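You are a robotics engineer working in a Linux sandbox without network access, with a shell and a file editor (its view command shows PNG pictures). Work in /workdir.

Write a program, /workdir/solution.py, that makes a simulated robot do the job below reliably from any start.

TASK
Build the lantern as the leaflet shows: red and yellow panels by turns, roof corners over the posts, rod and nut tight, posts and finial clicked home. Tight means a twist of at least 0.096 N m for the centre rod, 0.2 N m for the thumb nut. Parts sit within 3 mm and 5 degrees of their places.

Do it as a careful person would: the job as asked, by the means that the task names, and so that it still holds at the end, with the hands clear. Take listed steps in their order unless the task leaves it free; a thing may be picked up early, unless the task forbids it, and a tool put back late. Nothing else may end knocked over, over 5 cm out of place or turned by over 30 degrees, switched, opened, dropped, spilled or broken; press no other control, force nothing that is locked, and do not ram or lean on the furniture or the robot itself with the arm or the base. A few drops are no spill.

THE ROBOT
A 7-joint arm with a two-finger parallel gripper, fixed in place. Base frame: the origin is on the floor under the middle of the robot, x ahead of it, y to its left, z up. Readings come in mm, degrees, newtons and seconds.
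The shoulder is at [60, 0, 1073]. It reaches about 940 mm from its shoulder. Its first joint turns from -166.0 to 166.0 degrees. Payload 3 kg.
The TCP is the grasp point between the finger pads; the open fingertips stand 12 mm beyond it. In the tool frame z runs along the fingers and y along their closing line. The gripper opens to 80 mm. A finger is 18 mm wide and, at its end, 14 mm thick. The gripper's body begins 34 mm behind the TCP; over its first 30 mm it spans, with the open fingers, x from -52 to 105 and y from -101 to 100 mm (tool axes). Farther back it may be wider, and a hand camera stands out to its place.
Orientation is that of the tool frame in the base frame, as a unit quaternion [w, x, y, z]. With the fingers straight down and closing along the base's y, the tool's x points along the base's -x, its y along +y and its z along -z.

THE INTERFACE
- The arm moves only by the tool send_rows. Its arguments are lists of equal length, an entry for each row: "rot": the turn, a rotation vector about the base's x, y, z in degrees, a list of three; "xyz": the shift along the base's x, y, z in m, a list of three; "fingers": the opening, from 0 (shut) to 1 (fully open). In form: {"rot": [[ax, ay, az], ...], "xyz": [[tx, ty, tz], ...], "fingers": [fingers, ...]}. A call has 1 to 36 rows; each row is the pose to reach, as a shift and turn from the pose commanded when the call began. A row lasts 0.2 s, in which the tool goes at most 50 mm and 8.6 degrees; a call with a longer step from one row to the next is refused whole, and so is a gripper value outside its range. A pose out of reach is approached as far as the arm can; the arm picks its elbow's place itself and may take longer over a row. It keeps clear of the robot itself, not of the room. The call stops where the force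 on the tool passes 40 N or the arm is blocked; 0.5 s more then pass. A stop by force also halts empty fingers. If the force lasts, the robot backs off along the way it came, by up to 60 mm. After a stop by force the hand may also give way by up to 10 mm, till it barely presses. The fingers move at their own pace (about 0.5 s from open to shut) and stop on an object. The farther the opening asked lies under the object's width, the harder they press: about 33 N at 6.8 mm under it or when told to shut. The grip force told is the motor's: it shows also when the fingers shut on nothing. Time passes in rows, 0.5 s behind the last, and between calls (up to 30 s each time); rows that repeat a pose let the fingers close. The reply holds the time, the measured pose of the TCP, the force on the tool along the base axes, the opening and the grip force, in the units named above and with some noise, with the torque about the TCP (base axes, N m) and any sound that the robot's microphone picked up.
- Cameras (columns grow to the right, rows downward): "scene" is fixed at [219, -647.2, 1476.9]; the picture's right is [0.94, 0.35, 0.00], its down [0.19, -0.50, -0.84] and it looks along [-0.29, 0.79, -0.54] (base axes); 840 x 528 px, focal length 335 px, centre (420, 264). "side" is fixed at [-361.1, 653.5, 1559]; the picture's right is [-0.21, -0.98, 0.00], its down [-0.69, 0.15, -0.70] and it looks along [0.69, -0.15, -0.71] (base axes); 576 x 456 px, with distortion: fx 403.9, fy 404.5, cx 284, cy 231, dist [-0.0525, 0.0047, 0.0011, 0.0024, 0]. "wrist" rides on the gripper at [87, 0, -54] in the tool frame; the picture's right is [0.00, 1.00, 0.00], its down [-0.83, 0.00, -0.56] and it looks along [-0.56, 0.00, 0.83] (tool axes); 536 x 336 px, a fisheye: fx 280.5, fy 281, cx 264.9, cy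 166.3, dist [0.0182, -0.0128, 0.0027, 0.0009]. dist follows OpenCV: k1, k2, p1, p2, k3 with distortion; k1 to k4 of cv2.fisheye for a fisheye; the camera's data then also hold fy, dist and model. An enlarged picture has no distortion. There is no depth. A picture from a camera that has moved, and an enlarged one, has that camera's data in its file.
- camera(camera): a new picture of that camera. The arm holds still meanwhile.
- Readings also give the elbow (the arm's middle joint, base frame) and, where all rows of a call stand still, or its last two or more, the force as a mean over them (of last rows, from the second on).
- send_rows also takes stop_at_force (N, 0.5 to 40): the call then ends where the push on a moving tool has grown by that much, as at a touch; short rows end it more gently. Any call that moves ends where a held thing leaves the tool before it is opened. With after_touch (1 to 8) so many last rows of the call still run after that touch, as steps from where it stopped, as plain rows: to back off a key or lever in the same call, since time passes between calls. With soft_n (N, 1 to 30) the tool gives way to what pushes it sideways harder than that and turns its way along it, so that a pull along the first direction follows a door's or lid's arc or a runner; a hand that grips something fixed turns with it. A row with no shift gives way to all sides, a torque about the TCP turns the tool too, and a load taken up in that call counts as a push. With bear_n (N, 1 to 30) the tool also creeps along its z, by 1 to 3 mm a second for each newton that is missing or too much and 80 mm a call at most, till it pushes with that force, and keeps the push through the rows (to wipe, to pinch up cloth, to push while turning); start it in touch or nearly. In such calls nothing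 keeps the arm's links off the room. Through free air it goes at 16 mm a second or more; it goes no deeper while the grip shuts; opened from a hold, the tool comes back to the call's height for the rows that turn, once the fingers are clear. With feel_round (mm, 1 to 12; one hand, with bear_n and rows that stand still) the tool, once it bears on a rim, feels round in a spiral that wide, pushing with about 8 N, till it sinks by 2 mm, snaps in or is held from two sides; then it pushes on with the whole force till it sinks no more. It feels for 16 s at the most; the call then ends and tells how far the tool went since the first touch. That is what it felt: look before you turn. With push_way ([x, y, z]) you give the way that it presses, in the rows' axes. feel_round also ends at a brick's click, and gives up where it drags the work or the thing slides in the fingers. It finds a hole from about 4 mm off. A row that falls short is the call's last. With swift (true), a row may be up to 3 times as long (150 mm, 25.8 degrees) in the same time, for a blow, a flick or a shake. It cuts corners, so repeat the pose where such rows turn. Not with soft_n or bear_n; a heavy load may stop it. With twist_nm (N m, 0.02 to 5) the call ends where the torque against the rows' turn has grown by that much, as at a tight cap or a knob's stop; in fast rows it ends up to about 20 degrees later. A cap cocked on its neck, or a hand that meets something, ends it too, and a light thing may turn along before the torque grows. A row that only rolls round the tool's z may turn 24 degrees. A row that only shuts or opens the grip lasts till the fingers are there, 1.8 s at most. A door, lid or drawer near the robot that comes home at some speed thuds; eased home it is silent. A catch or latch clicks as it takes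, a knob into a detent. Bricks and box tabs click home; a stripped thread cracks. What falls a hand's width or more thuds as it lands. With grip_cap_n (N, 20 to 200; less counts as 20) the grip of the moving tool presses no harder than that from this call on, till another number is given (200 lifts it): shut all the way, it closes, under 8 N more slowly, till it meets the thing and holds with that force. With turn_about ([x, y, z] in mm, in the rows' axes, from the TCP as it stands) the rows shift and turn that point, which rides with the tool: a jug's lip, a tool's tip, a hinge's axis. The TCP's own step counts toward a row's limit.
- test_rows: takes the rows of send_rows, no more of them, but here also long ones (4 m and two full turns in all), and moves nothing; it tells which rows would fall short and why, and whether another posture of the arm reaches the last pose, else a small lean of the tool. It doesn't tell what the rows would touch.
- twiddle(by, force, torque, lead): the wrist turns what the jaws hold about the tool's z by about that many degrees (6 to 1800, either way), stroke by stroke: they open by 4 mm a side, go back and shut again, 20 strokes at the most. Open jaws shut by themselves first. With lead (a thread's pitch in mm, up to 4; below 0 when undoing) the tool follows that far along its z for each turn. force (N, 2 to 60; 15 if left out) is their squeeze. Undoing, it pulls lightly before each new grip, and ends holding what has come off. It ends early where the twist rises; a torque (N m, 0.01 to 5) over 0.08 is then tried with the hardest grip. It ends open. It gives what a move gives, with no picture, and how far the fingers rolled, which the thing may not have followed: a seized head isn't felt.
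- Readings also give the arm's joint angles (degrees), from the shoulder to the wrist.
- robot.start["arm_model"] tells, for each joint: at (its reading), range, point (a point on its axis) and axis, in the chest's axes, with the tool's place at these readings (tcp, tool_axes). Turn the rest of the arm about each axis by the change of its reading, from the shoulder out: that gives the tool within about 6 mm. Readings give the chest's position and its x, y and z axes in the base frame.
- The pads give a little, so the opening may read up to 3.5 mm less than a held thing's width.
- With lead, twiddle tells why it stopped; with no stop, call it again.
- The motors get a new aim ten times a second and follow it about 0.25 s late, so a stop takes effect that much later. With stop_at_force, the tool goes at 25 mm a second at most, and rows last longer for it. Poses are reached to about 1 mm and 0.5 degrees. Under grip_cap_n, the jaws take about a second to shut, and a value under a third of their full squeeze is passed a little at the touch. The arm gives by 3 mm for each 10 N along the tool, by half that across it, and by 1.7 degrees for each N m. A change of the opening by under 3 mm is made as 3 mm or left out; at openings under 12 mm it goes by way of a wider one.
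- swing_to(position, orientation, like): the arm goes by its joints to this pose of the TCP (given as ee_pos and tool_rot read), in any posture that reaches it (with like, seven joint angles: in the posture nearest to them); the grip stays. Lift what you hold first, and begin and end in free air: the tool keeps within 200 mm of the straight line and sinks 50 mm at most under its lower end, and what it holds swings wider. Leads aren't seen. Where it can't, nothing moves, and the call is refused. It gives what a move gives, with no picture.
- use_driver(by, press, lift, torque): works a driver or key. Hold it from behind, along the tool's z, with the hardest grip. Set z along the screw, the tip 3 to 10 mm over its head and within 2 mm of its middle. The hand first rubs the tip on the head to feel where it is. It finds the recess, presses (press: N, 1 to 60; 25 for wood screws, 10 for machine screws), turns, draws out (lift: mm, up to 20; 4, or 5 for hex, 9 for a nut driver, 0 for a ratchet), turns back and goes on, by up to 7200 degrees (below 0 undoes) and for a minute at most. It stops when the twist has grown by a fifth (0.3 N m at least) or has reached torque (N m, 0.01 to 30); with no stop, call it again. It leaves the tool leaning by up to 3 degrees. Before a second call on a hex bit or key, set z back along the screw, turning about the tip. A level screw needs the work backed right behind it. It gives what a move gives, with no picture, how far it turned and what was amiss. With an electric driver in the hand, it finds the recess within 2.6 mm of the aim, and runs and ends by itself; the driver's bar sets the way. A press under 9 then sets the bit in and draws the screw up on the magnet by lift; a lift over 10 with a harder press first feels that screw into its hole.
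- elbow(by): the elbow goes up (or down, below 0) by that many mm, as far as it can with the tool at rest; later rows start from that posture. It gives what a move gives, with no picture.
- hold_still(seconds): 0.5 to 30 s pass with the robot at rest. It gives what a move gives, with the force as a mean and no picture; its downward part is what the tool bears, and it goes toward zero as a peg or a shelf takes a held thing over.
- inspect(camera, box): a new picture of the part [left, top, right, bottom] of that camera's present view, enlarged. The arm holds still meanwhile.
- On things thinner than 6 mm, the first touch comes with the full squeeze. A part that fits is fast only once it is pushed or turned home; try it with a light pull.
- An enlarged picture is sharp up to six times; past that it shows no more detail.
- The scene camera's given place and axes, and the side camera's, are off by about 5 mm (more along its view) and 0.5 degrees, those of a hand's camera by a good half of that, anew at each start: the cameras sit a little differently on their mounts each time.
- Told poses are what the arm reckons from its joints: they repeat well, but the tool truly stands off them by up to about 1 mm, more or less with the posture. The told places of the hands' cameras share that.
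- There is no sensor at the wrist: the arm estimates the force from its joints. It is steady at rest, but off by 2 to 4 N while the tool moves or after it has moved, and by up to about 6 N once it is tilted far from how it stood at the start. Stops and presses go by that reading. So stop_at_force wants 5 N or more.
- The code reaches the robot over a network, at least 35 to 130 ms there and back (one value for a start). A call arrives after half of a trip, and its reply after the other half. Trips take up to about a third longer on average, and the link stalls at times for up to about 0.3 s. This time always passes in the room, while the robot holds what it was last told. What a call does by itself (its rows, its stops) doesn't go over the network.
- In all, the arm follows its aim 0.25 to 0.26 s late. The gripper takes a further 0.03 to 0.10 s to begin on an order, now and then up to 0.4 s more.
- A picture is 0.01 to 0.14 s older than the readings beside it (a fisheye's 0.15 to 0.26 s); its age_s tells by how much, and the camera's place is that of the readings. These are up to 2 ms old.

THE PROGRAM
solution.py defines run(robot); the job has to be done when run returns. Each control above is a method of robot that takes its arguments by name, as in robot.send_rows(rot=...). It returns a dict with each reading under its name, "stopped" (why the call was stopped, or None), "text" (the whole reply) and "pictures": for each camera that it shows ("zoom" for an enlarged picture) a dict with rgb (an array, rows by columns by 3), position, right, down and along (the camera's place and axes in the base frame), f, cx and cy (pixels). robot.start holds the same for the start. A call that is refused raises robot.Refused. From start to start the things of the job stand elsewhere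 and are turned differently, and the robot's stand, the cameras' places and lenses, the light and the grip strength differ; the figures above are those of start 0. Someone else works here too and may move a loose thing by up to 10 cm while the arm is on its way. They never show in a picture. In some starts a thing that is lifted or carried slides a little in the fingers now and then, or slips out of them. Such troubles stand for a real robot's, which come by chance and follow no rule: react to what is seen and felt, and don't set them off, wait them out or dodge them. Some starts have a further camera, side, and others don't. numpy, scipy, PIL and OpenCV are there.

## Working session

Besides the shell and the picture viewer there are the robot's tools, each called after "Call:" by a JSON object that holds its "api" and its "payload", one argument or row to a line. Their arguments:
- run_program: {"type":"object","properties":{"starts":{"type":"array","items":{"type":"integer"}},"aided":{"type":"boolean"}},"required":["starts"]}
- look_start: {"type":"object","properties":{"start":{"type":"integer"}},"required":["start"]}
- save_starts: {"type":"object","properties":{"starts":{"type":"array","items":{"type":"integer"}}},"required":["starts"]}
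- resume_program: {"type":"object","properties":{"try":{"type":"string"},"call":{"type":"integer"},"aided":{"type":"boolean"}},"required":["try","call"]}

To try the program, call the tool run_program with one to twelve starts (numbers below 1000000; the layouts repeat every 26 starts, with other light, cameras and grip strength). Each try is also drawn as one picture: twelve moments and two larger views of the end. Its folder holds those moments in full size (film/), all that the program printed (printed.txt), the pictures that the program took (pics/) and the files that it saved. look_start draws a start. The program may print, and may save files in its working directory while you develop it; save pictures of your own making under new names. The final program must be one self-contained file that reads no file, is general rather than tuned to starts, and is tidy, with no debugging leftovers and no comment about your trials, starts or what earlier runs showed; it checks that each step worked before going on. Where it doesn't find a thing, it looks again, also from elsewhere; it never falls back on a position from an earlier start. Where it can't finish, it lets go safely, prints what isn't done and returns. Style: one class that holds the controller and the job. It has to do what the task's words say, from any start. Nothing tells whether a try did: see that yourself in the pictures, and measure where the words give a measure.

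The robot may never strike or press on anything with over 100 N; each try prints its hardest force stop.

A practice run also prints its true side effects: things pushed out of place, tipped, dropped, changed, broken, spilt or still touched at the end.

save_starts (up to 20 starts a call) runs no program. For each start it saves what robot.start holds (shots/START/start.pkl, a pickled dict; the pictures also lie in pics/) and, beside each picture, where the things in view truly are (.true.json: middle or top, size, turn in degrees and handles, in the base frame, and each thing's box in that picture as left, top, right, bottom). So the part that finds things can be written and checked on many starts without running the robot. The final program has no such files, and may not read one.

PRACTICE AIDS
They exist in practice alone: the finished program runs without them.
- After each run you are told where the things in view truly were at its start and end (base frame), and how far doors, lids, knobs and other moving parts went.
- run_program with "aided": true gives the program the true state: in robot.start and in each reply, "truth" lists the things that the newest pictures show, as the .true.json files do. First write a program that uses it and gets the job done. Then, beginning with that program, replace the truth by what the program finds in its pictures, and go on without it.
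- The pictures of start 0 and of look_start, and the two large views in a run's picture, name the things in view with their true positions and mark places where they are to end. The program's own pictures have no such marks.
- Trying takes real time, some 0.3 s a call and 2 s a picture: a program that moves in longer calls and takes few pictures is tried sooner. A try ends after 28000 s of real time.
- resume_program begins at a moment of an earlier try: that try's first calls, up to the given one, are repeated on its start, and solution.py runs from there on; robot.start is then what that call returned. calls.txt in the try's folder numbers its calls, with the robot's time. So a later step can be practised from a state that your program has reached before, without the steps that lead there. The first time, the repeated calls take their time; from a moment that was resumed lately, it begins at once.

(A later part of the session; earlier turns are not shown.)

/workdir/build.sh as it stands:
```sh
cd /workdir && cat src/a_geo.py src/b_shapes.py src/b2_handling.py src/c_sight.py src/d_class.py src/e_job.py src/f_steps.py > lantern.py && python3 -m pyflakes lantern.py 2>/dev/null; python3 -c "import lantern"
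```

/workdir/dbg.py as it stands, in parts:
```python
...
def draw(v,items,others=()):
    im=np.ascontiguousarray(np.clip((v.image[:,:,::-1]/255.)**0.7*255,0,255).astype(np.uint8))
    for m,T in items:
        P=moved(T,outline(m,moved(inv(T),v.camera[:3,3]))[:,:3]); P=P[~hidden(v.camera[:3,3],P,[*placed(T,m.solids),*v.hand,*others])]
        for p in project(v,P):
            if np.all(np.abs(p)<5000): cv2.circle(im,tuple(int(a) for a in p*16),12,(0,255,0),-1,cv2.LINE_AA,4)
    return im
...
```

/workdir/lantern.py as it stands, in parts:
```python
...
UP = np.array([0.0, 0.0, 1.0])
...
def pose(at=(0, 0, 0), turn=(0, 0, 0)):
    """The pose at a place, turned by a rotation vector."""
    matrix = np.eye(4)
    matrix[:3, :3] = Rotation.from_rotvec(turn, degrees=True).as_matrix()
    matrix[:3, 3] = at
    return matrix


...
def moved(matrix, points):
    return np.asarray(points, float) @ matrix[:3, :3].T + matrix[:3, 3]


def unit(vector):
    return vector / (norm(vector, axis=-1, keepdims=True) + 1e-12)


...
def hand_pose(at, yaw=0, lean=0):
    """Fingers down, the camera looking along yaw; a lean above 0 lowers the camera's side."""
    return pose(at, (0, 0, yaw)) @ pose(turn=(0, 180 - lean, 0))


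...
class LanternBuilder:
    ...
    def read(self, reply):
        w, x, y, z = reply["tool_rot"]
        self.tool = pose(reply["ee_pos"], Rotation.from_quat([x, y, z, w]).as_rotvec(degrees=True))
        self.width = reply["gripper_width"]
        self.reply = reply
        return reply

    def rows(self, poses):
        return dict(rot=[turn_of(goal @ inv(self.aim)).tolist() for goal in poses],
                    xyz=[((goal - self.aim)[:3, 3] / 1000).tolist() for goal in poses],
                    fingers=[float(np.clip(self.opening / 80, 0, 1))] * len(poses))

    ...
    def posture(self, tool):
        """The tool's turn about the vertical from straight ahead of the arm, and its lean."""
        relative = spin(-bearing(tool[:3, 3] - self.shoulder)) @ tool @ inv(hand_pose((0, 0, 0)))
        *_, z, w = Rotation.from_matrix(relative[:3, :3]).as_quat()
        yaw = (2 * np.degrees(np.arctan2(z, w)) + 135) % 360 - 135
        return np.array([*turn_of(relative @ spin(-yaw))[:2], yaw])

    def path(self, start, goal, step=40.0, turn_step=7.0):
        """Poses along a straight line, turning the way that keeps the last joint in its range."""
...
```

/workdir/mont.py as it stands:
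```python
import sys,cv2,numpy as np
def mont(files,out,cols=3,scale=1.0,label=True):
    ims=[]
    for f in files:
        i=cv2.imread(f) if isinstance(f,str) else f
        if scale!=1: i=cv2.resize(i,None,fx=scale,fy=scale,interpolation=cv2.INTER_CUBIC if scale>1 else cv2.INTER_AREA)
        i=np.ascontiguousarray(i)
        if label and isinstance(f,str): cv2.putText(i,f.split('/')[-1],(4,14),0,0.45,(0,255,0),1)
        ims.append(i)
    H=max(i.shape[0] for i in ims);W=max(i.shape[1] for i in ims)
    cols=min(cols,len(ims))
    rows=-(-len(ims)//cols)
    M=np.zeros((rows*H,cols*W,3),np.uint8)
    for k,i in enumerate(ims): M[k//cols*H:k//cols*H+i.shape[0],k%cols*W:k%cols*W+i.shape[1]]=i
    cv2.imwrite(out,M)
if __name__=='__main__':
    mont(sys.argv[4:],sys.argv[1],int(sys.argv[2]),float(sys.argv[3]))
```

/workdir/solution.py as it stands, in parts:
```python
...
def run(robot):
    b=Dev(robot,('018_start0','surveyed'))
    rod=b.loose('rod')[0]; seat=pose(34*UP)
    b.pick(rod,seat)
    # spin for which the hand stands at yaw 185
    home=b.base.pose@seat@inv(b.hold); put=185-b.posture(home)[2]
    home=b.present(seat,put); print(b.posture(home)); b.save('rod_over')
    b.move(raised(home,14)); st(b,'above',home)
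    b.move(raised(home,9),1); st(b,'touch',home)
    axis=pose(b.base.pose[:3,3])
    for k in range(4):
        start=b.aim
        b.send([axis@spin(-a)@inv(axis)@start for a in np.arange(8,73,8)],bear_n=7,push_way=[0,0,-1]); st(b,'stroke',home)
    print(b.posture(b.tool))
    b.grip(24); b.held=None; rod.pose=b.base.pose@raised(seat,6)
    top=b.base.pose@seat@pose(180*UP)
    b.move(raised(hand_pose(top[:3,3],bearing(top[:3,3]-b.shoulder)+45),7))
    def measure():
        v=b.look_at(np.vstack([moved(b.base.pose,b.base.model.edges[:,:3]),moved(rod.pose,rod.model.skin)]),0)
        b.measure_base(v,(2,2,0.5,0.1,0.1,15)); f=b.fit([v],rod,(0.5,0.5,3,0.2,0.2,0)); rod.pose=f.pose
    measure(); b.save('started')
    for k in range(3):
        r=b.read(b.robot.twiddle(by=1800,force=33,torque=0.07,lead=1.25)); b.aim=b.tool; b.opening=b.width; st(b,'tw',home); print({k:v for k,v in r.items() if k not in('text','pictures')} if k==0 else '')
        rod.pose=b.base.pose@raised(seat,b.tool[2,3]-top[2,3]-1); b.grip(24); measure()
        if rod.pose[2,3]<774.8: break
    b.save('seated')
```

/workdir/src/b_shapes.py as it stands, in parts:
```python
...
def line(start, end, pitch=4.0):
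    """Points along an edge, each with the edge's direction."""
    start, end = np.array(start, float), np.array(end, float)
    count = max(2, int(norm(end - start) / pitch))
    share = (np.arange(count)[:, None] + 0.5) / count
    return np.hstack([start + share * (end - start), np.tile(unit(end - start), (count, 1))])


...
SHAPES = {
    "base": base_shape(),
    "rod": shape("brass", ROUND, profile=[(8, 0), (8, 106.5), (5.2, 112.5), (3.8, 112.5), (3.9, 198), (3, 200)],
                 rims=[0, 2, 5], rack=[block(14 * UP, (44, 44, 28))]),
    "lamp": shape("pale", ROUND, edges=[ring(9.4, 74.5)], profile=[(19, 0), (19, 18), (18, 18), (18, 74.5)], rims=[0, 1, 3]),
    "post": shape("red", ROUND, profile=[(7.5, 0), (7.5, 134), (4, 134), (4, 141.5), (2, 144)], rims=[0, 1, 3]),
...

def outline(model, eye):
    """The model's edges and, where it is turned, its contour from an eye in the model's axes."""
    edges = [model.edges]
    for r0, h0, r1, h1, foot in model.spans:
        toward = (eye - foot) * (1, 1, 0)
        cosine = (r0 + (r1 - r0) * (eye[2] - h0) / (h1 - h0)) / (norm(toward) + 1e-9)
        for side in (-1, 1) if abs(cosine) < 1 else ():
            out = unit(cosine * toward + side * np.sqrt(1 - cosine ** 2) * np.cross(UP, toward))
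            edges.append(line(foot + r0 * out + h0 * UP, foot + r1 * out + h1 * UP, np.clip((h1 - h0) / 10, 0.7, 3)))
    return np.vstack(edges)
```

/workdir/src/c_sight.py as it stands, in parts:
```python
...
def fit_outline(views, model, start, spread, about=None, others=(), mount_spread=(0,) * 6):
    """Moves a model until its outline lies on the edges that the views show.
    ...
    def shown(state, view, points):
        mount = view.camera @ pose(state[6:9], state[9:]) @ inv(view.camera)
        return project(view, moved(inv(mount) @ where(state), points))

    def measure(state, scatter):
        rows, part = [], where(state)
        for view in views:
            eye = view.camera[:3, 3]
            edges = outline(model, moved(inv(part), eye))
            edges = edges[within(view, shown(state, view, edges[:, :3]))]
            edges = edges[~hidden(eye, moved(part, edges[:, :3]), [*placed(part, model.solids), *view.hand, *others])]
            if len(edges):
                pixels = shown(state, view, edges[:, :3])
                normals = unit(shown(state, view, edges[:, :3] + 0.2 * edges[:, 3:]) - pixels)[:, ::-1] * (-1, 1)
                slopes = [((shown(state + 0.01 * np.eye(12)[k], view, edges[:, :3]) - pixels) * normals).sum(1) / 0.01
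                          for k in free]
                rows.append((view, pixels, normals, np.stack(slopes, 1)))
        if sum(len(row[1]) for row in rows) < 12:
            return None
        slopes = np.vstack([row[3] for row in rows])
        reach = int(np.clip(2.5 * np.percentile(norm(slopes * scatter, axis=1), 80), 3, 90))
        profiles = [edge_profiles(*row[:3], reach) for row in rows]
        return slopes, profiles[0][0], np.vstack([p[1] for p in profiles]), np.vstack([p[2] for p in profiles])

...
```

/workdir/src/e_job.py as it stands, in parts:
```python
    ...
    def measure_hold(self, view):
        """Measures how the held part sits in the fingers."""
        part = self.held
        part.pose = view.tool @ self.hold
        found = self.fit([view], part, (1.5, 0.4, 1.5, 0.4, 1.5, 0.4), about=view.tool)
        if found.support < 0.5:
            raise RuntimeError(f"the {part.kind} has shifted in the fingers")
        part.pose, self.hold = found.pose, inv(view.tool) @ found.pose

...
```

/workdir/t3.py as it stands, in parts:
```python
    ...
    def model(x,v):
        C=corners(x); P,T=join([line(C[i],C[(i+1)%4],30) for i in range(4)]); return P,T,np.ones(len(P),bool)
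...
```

View /workdir/v/a.png

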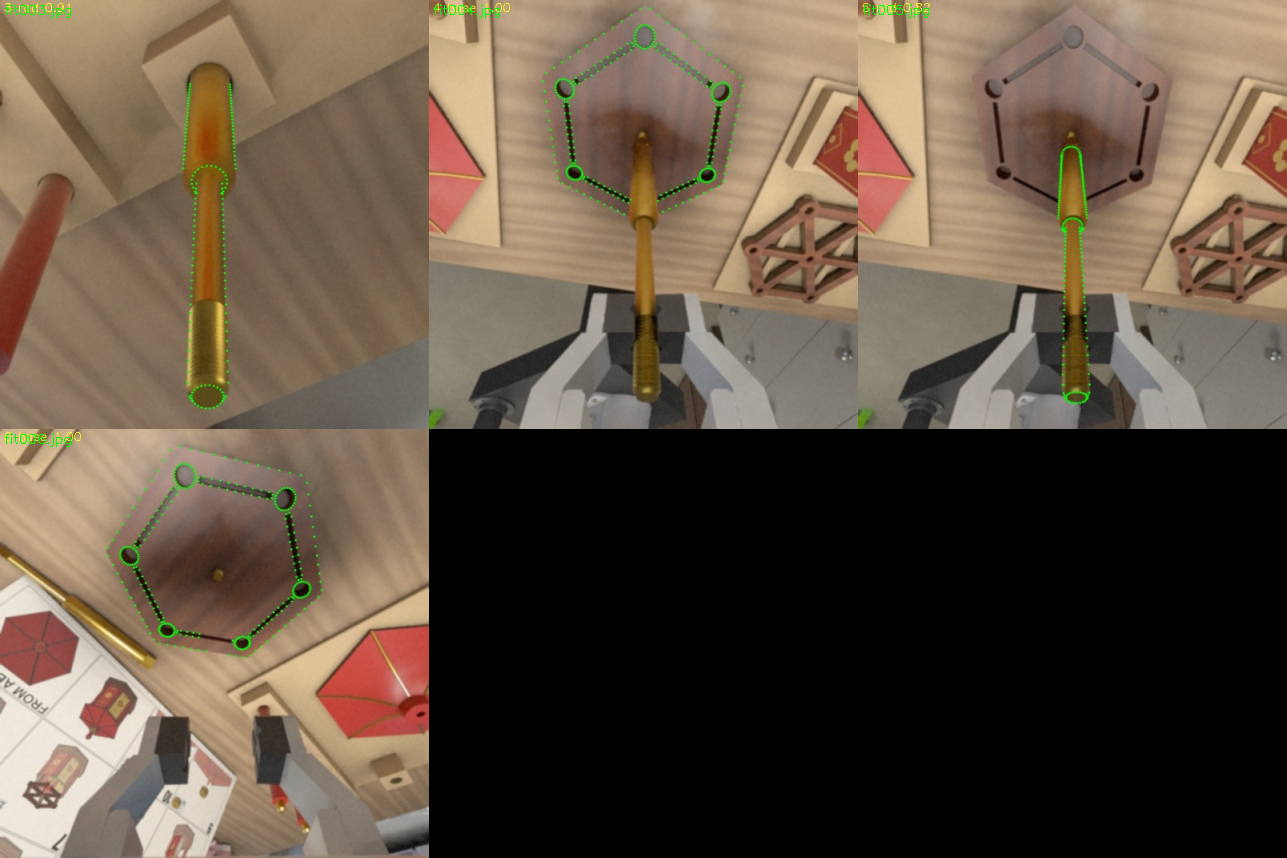

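```bash
cd /workdir; python3 - <<'E'
s=open('src/b_shapes.py').read()
a=s.index('def outline(')
s=s[:a]+'''def outline(model, eye):
    """The model's edges and, where it is turned, its contour from an eye in the model's axes. Each has
    an anchor that it moves with: a contour's lies on the axis, as a width is a poor measure of distance."""
    edges, anchors = [model.edges], [model.edges[:, :3]]
    for r0, h0, r1, h1, foot in model.spans:
        toward = (eye - foot) * (1, 1, 0)
        cosine = (r0 + (r1 - r0) * (eye[2] - h0) / (h1 - h0)) / (norm(toward) + 1e-9)
        for side in (-1, 1) if abs(cosine) < 1 else ():
            out = unit(cosine * toward + side * np.sqrt(1 - cosine ** 2) * np.cross(UP, toward))
            edges.append(line(foot + r0 * out + h0 * UP, foot + r1 * out + h1 * UP, np.clip((h1 - h0) / 10, 0.7, 3)))
            anchors.append(foot + edges[-1][:, :3] * UP)
    return np.hstack([np.vstack(edges), np.vstack(anchors)])


'''
open('src/b_shapes.py','w').write(s)
s=open('src/c_sight.py').read()
old=s[s.index("                pixels = shown(state, view, edges[:, :3])\n"):s.index("                rows.append((view, pixels")]
new='''                pixels, anchors = shown(state, view, edges[:, :3]), shown(state, view, edges[:, 6:])
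                normals = unit(shown(state, view, edges[:, :3] + 0.2 * edges[:, 3:6]) - pixels)[:, ::-1] * (-1, 1)
                slopes = [((shown(state + 0.01 * np.eye(12)[k], view, edges[:, 6:]) - anchors) * normals).sum(1) / 0.01
                          for k in free]
'''
s=s.replace(old,new)
open('src/c_sight.py','w').write(s)
E
bash build.sh
cat > t8.py <<'E'
import sys; sys.path.insert(0,'/workdir')
from dbg import *
from mont import mont
def ld(f):
    d=pickle.load(open(f,'rb'))
    for v in d['views']: v.image=v.image.astype(np.float32)
    return d
nom=inv(hand_pose(180*UP)); m=SHAPES['rod']
def test(name,views,spread):
    T=views[0].tool@nom; out=[]
    for pitch in (0,1,-1):
        S=views[0].tool@pose(turn=(0,pitch,0))@nom
        f=fit_outline(views,m,S,spread,about=views[0].tool)
        h=inv(views[0].tool)@f.pose
        out.append('q%.2f foot %s top %s'%(f.support,h[:3,3].round(1),moved(h,(0,0,200)).round(1)))
    print(name,*out,sep='\n   '); return draw(views[0],[(m,f.pose)])
ims=[]
sp=(1.5,0.4,1.5,0.4,1.5,0.4)
for r in ('018','020'): ims.append(test(r,ld('runs/%s_start0/fit005.pkl'%r)['views'],sp))
V={k:pickle.load(open('runs/019_start0/%s.view'%k,'rb')) for k in 'abcd'}
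ims.append(test('a+c',[V['a'],V['c']],sp)); ims.append(test('b+c',[V['b'],V['c']],sp)); ims.append(test('c+a+b',[V['c'],V['a'],V['b']],sp))
mont(ims,'v/a.png',3,0.8)
E
python3 t8.py
```

```text
018
   q0.90 foot [ -6.9   0.3 179.8] top [ -1.4   0.  -20.1]
   q0.90 foot [ -6.7   0.2 179.9] top [ -1.7   0.  -20.1]
   q0.90 foot [ -7.2   0.2 179.6] top [ -1.1   0.  -20.3]
020
   q0.79 foot [ -3.3   0.  179.6] top [  0.2   0.  -20.4]
   q0.82 foot [ -2.6   0.  179.9] top [ -0.5   0.  -20.1]
   q0.83 foot [ -8.1  -0.2 179.7] top [ -0.1   0.1 -20.2]
a+c
   q0.81 foot [ -0.6   0.1 179.3] top [ -0.3  -0.  -20.7]
   q0.67 foot [ -5.7  -0.4 180.1] top [ -2.1   0.  -19.9]
   q0.80 foot [ -0.6   0.1 179.4] top [ -0.5  -0.  -20.6]
b+c
   q0.61 foot [ -5.9  -0.5 180.2] top [ -2.2   0.  -19.8]
   q0.55 foot [ -5.8   0.2 180.3] top [ -2.4  -0.  -19.7]
   q0.60 foot [ -6.7   0.1 179.7] top [ -1.1  -0.  -20.3]
c+a+b
   q0.77 foot [ -0.7   0.  179.7] top [ -1.1  -0.  -20.3]
   q0.53 foot [ -5.5  -0.  180.4] top [ -2.8   0.  -19.5]
   q0.77 foot [ -0.7   0.  179.5] top [ -0.8  -0.  -20.5]
```

View /workdir/v/a.png

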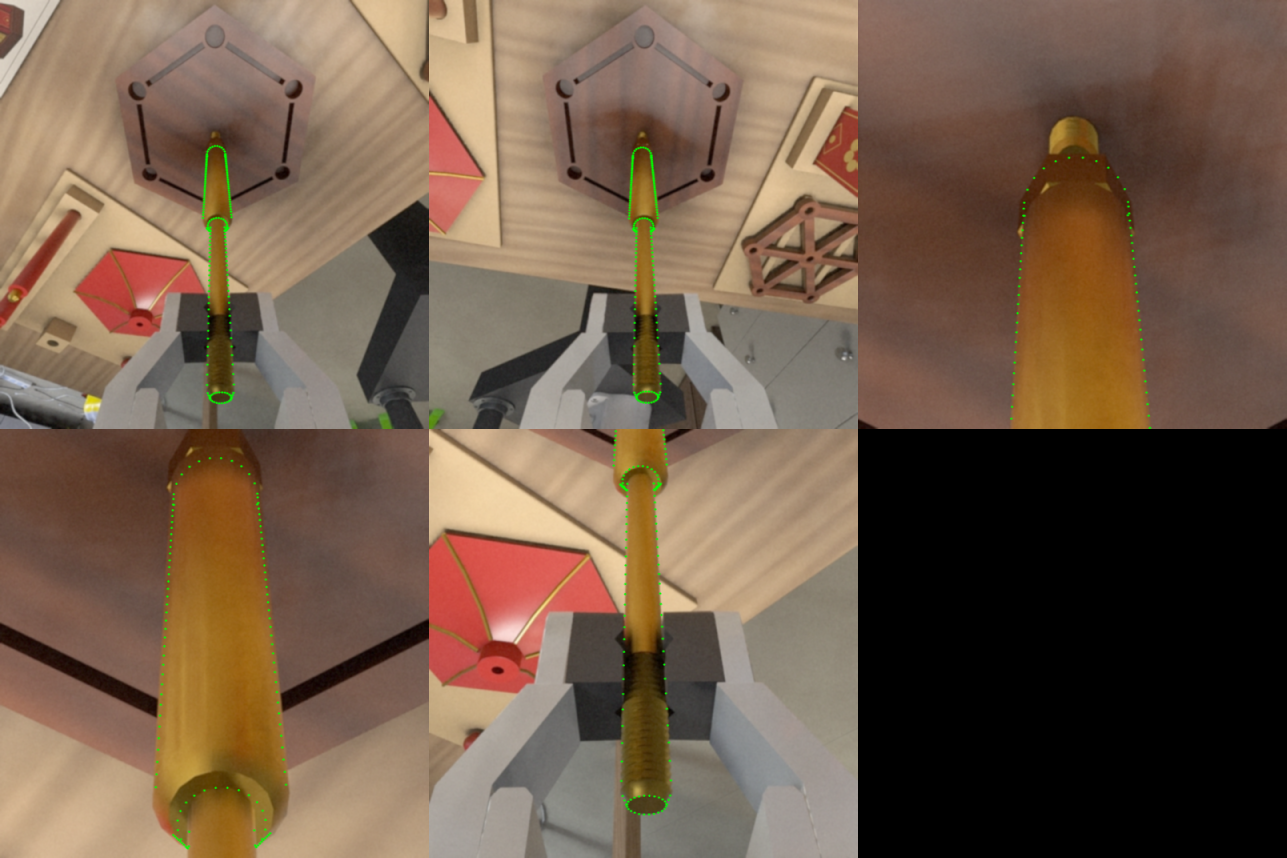

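```bash
cd /workdir; python3 - <<'E'
s=open('src/b_shapes.py').read()
s=s.replace('''profile=[(8, 0), (8, 106.5), (5.2, 112.5), (3.8, 112.5), (3.9, 198), (3, 200)],
                 rims=[0, 2, 5], rack''','''profile=[(8, 0), (8, 10), (8, 106.5), (5.2, 112.5), (3.8, 112.5), (3.9, 198), (3, 200)],
                 rims=[0, 1, 3, 6], rack''')
open('src/b_shapes.py','w').write(s)
s=open('src/e_job.py').read()
s=s.replace("(1.5, 0.4, 1.5, 0.4, 1.5, 0.4)","(0.1, 0.3, 0.5, 0.2, 0.05, 0.2)")
open('src/e_job.py','w').write(s)
s=open('solution.py').read()
s=s.replace("    print(b.posture(b.tool))\n","    print(b.posture(b.tool))\n    if b.tool[2,3]>home[2,3]+9: return\n")
open('solution.py','w').write(s)
E
bash build.sh; python3 t8.py
```

```text
018
   q0.89 foot [ -6.4   0.4 179.9] top [ -1.8  -0.  -20. ]
   q0.87 foot [ -6.4   0.5 180. ] top [ -1.9  -0.  -19.9]
   q0.88 foot [ -6.7   0.5 179.8] top [ -1.5  -0.  -20.1]
020
   q0.79 foot [ -3.5  -0.  179.6] top [  0.2   0.  -20.4]
   q0.83 foot [ -6.7  -0.2 180.3] top [ -1.7   0.1 -19.6]
   q0.82 foot [ -5.9  -0.1 180.2] top [ -1.3   0.  -19.8]
a+c
   q0.82 foot [ -0.8   0.1 179.6] top [ -0.8  -0.  -20.4]
   q0.79 foot [ -0.8   0.1 179.7] top [ -1.   -0.  -20.3]
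   q0.81 foot [ -0.8   0.1 179.5] top [ -0.7  -0.  -20.5]
b+c
   q0.78 foot [ -0.9   0.  179.6] top [ -1.   -0.  -20.4]
   q0.57 foot [ -5.5  -0.4 180.2] top [ -2.4   0.  -19.7]
   q0.54 foot [ -6.7  -0.2 179.8] top [ -1.5   0.  -20.1]
c+a+b
   q0.77 foot [ -0.9   0.  179.6] top [ -0.9  -0.  -20.4]
   q0.78 foot [ -0.9   0.  179.7] top [ -1.   -0.  -20.3]
   q0.77 foot [ -0.9   0.  179.6] top [ -0.9  -0.  -20.4]
```

Call:
{"api": "resume_program", "payload": {
  "try": "018_start0",
  "call": 23
}}

```text
start 0: the program ran to its end; ended at 235 s after 26 calls; force stops 0; side effects: none; picture: runs/021_start0/film.png
truly, at the start (base frame, mm): lantern base middle [444.0, 513.0, 763.0], turned -124.0 degrees; red panel middle [595.0, 412.0, 814.0], turned -133.0 degrees; yellow panel middle [704.0, 309.0, 814.0], turned -133.0 degrees; red panel middle [632.0, 378.0, 814.0], turned -133.0 degrees; yellow panel middle [741.0, 274.0, 814.0], turned -133.0 degrees; red panel middle [668.0, 343.0, 814.0], turned -133.0 degrees; yellow panel middle [777.0, 240.0, 814.0], turned -133.0 degrees; tube lamp middle [638.0, 130.0, 785.0], turned 79.0 degrees; spoked top frame middle [539.0, 258.0, 760.0], turned -43.0 degrees; lantern roof middle [198.0, 636.0, 772.0], turned -46.0 degrees; centre rod middle [137.0, 793.0, 848.0], turned 44.0 degrees; thumb nut middle [602.0, 85.0, 754.0], turned 56.0 degrees; roof finial middle [34.0, 696.0, 759.0], turned -135.0 degrees; corner post middle [191.0, 859.0, 820.0], turned 44.0 degrees; corner post middle [226.0, 823.0, 820.0], turned 44.0 degrees; corner post middle [260.0, 787.0, 820.0], turned 44.0 degrees
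truly, at the end (base frame, mm): lantern base middle [444.0, 512.0, 763.0], turned -124.0 degrees; red panel middle [595.0, 412.0, 814.0], turned -133.0 degrees; yellow panel middle [704.0, 309.0, 814.0], turned -133.0 degrees; red panel middle [632.0, 378.0, 814.0], turned -133.0 degrees; yellow panel middle [741.0, 274.0, 814.0], turned -133.0 degrees; red panel middle [668.0, 343.0, 814.0], turned -133.0 degrees; yellow panel middle [777.0, 240.0, 814.0], turned -133.0 degrees; tube lamp middle [638.0, 130.0, 785.0], turned 79.0 degrees; spoked top frame middle [539.0, 258.0, 760.0], turned -43.0 degrees; lantern roof middle [198.0, 636.0, 772.0], turned -46.0 degrees; centre rod middle [444.0, 512.0, 874.0], turned -164.0 degrees; thumb nut middle [602.0, 85.0, 754.0], turned 56.0 degrees; roof finial middle [31.0, 699.0, 759.0], turned 158.0 degrees; corner post middle [191.0, 859.0, 820.0], turned 44.0 degrees; corner post middle [226.0, 823.0, 820.0], turned 44.0 degrees; corner post middle [260.0, 787.0, 820.0], turned 44.0 degrees
at [443.5 512.8 740.2]
 fit5 #33 rod held q=0.75 d [0.0 -0.0 0.0 | -0.0 0.0 0.0] at [443.3 512.4 803.9]
[ -0.09  -0.05 184.98]
== saved rod_over call 33 real 25 s sim 64.2 {'test_rows': 0, 'send_rows': 21, 'inspect': 2}
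  . above #34 z 967.7 rel [ 0.1  0.  13.6] lag [ 0.1  0.  -0.4] F [-2.5  1.5 -0.7] T [-0.21 -0.37  0.3 ] w 7.6 g 33.1 
  . touch #35 z 963.2 rel [ 0.4 -0.4  9.1] lag [ 0.4 -0.4  0.1] F [-4.   1.2  0.2] T [-0.26 -0.38  0.31] w 7.6 g 33.2 
  . stroke #36 z 961.8 rel [ 0.1 -0.2  7.7] lag [0. 0. 0.] F [-3.6 -2.2  6.9] T [-0.18 -0.35  0.33] w 7.6 g 33.5 
  . stroke #37 z 961.5 rel [-0.  -0.4  7.4] lag [0. 0. 0.] F [-1.6  0.2  6.3] T [-0.29 -0.32  0.23] w 7.6 g 33.1 
  . stroke #38 z 961.3 rel [ 0.3 -0.2  7.2] lag [0. 0. 0.] F [-0.1 -1.1  5.5] T [-0.11 -0.45  0.4 ] w 7.6 g 33.1 
  . stroke #39 z 961.1 rel [ 0.3 -0.4  7. ] lag [0. 0. 0.] F [-2.6 -1.7  3.4] T [-0.22 -0.72  0.26] w 7.6 g 33.1 
[  -0.2    -0.16 -103.33]
 fit6 #43 base q=0.99 d [-0.1 -0.2 0.2 | 0.0 0.0 -0.0] at [443.3 512.6 740.4]
 fit7 #43 rod q=0.76 d [0.1 0.2 1.2 | -0.0 0.0 -0.0] at [443.5 513.  781.4]
== saved started call 43 real 52 s sim 84.4 {'test_rows': 0, 'send_rows': 47, 'inspect': 3}
  . tw #44 z 954.5 rel [ 0.3 -0.8  0.4] lag [0. 0. 0.] F [-1.5  1.2 -1.3] T [-0.34 -0.28  0.13] w 14.6 g 0.1 
{'stopped': None, 't': 158.3, 'ee_pos': [443.8, 512.2, 954.5], 'tool_rot': [-0.002, -0.637, 0.771, 0.0], 'ft_force': [-1.5, 1.2, -1.3], 'mean force': [-1.5, 1.03, -1.38], 'torque': [-0.34, -0.28, 0.13], 'gripper_width': 14.6, 'grip_force': 0.1, 'joint angles': [27.2, 25.8, 28.9, 104.6, -15.2, 53.7, -16.4], 'elbow': [222.1, 127.8, 1326.0], 'chest position': [-0.0, -0.0, 1073.0], 'chest axes': [[1.0, 0.0, 0.0], [0.0, 1.0, 0.0], [0.0, 0.0, 1.0]], 'fingers rolled': 920.0, 'strokes': 8}
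 fit8 #46 base q=0.99 d [0.2 -0.7 -0.2 | -0.0 0.0 -0.2] at [443.6 511.9 740.2]
 fit9 #46 rod q=0.74 d [0.5 0.3 6.4 | -0.1 0.1 -0.0] at [443.8 512.9 780.1]
   #47 twiddle {'by': 1800, 'force': 33, 'torque': 0.07, 'lead': 1.25}: stopped: the twist at the wrist rose to the torque asked for
  . tw #47 z 951.5 rel [ 0.3 -1.2 -2.6] lag [0. 0. 0.] F [-3.9  0.3  2.2] T [-0.28 -0.57  0.25] w 14.6 g 0.0 the twist at the wrist rose to the torque asked for

 fit10 #49 base q=0.98 d [-0.1 0.0 -0.0 | -0.0 0.0 -0.0] at [443.5 511.9 740.2]
 fit11 #49 rod q=0.83 d [0.0 -0.2 -0.5 | 0.0 0.1 -0.0] at [443.6 511.7 770. ]
== saved seated call 49 real 225 s sim 234.7 {'test_rows': 0, 'send_rows': 50, 'inspect': 5, 'twiddle': 168}
```

```bash
cd /workdir; python3 mont.py v/a.png 3 1 runs/021_start0/fit0{07,09,11}.jpg
```

```text
(no output)
```

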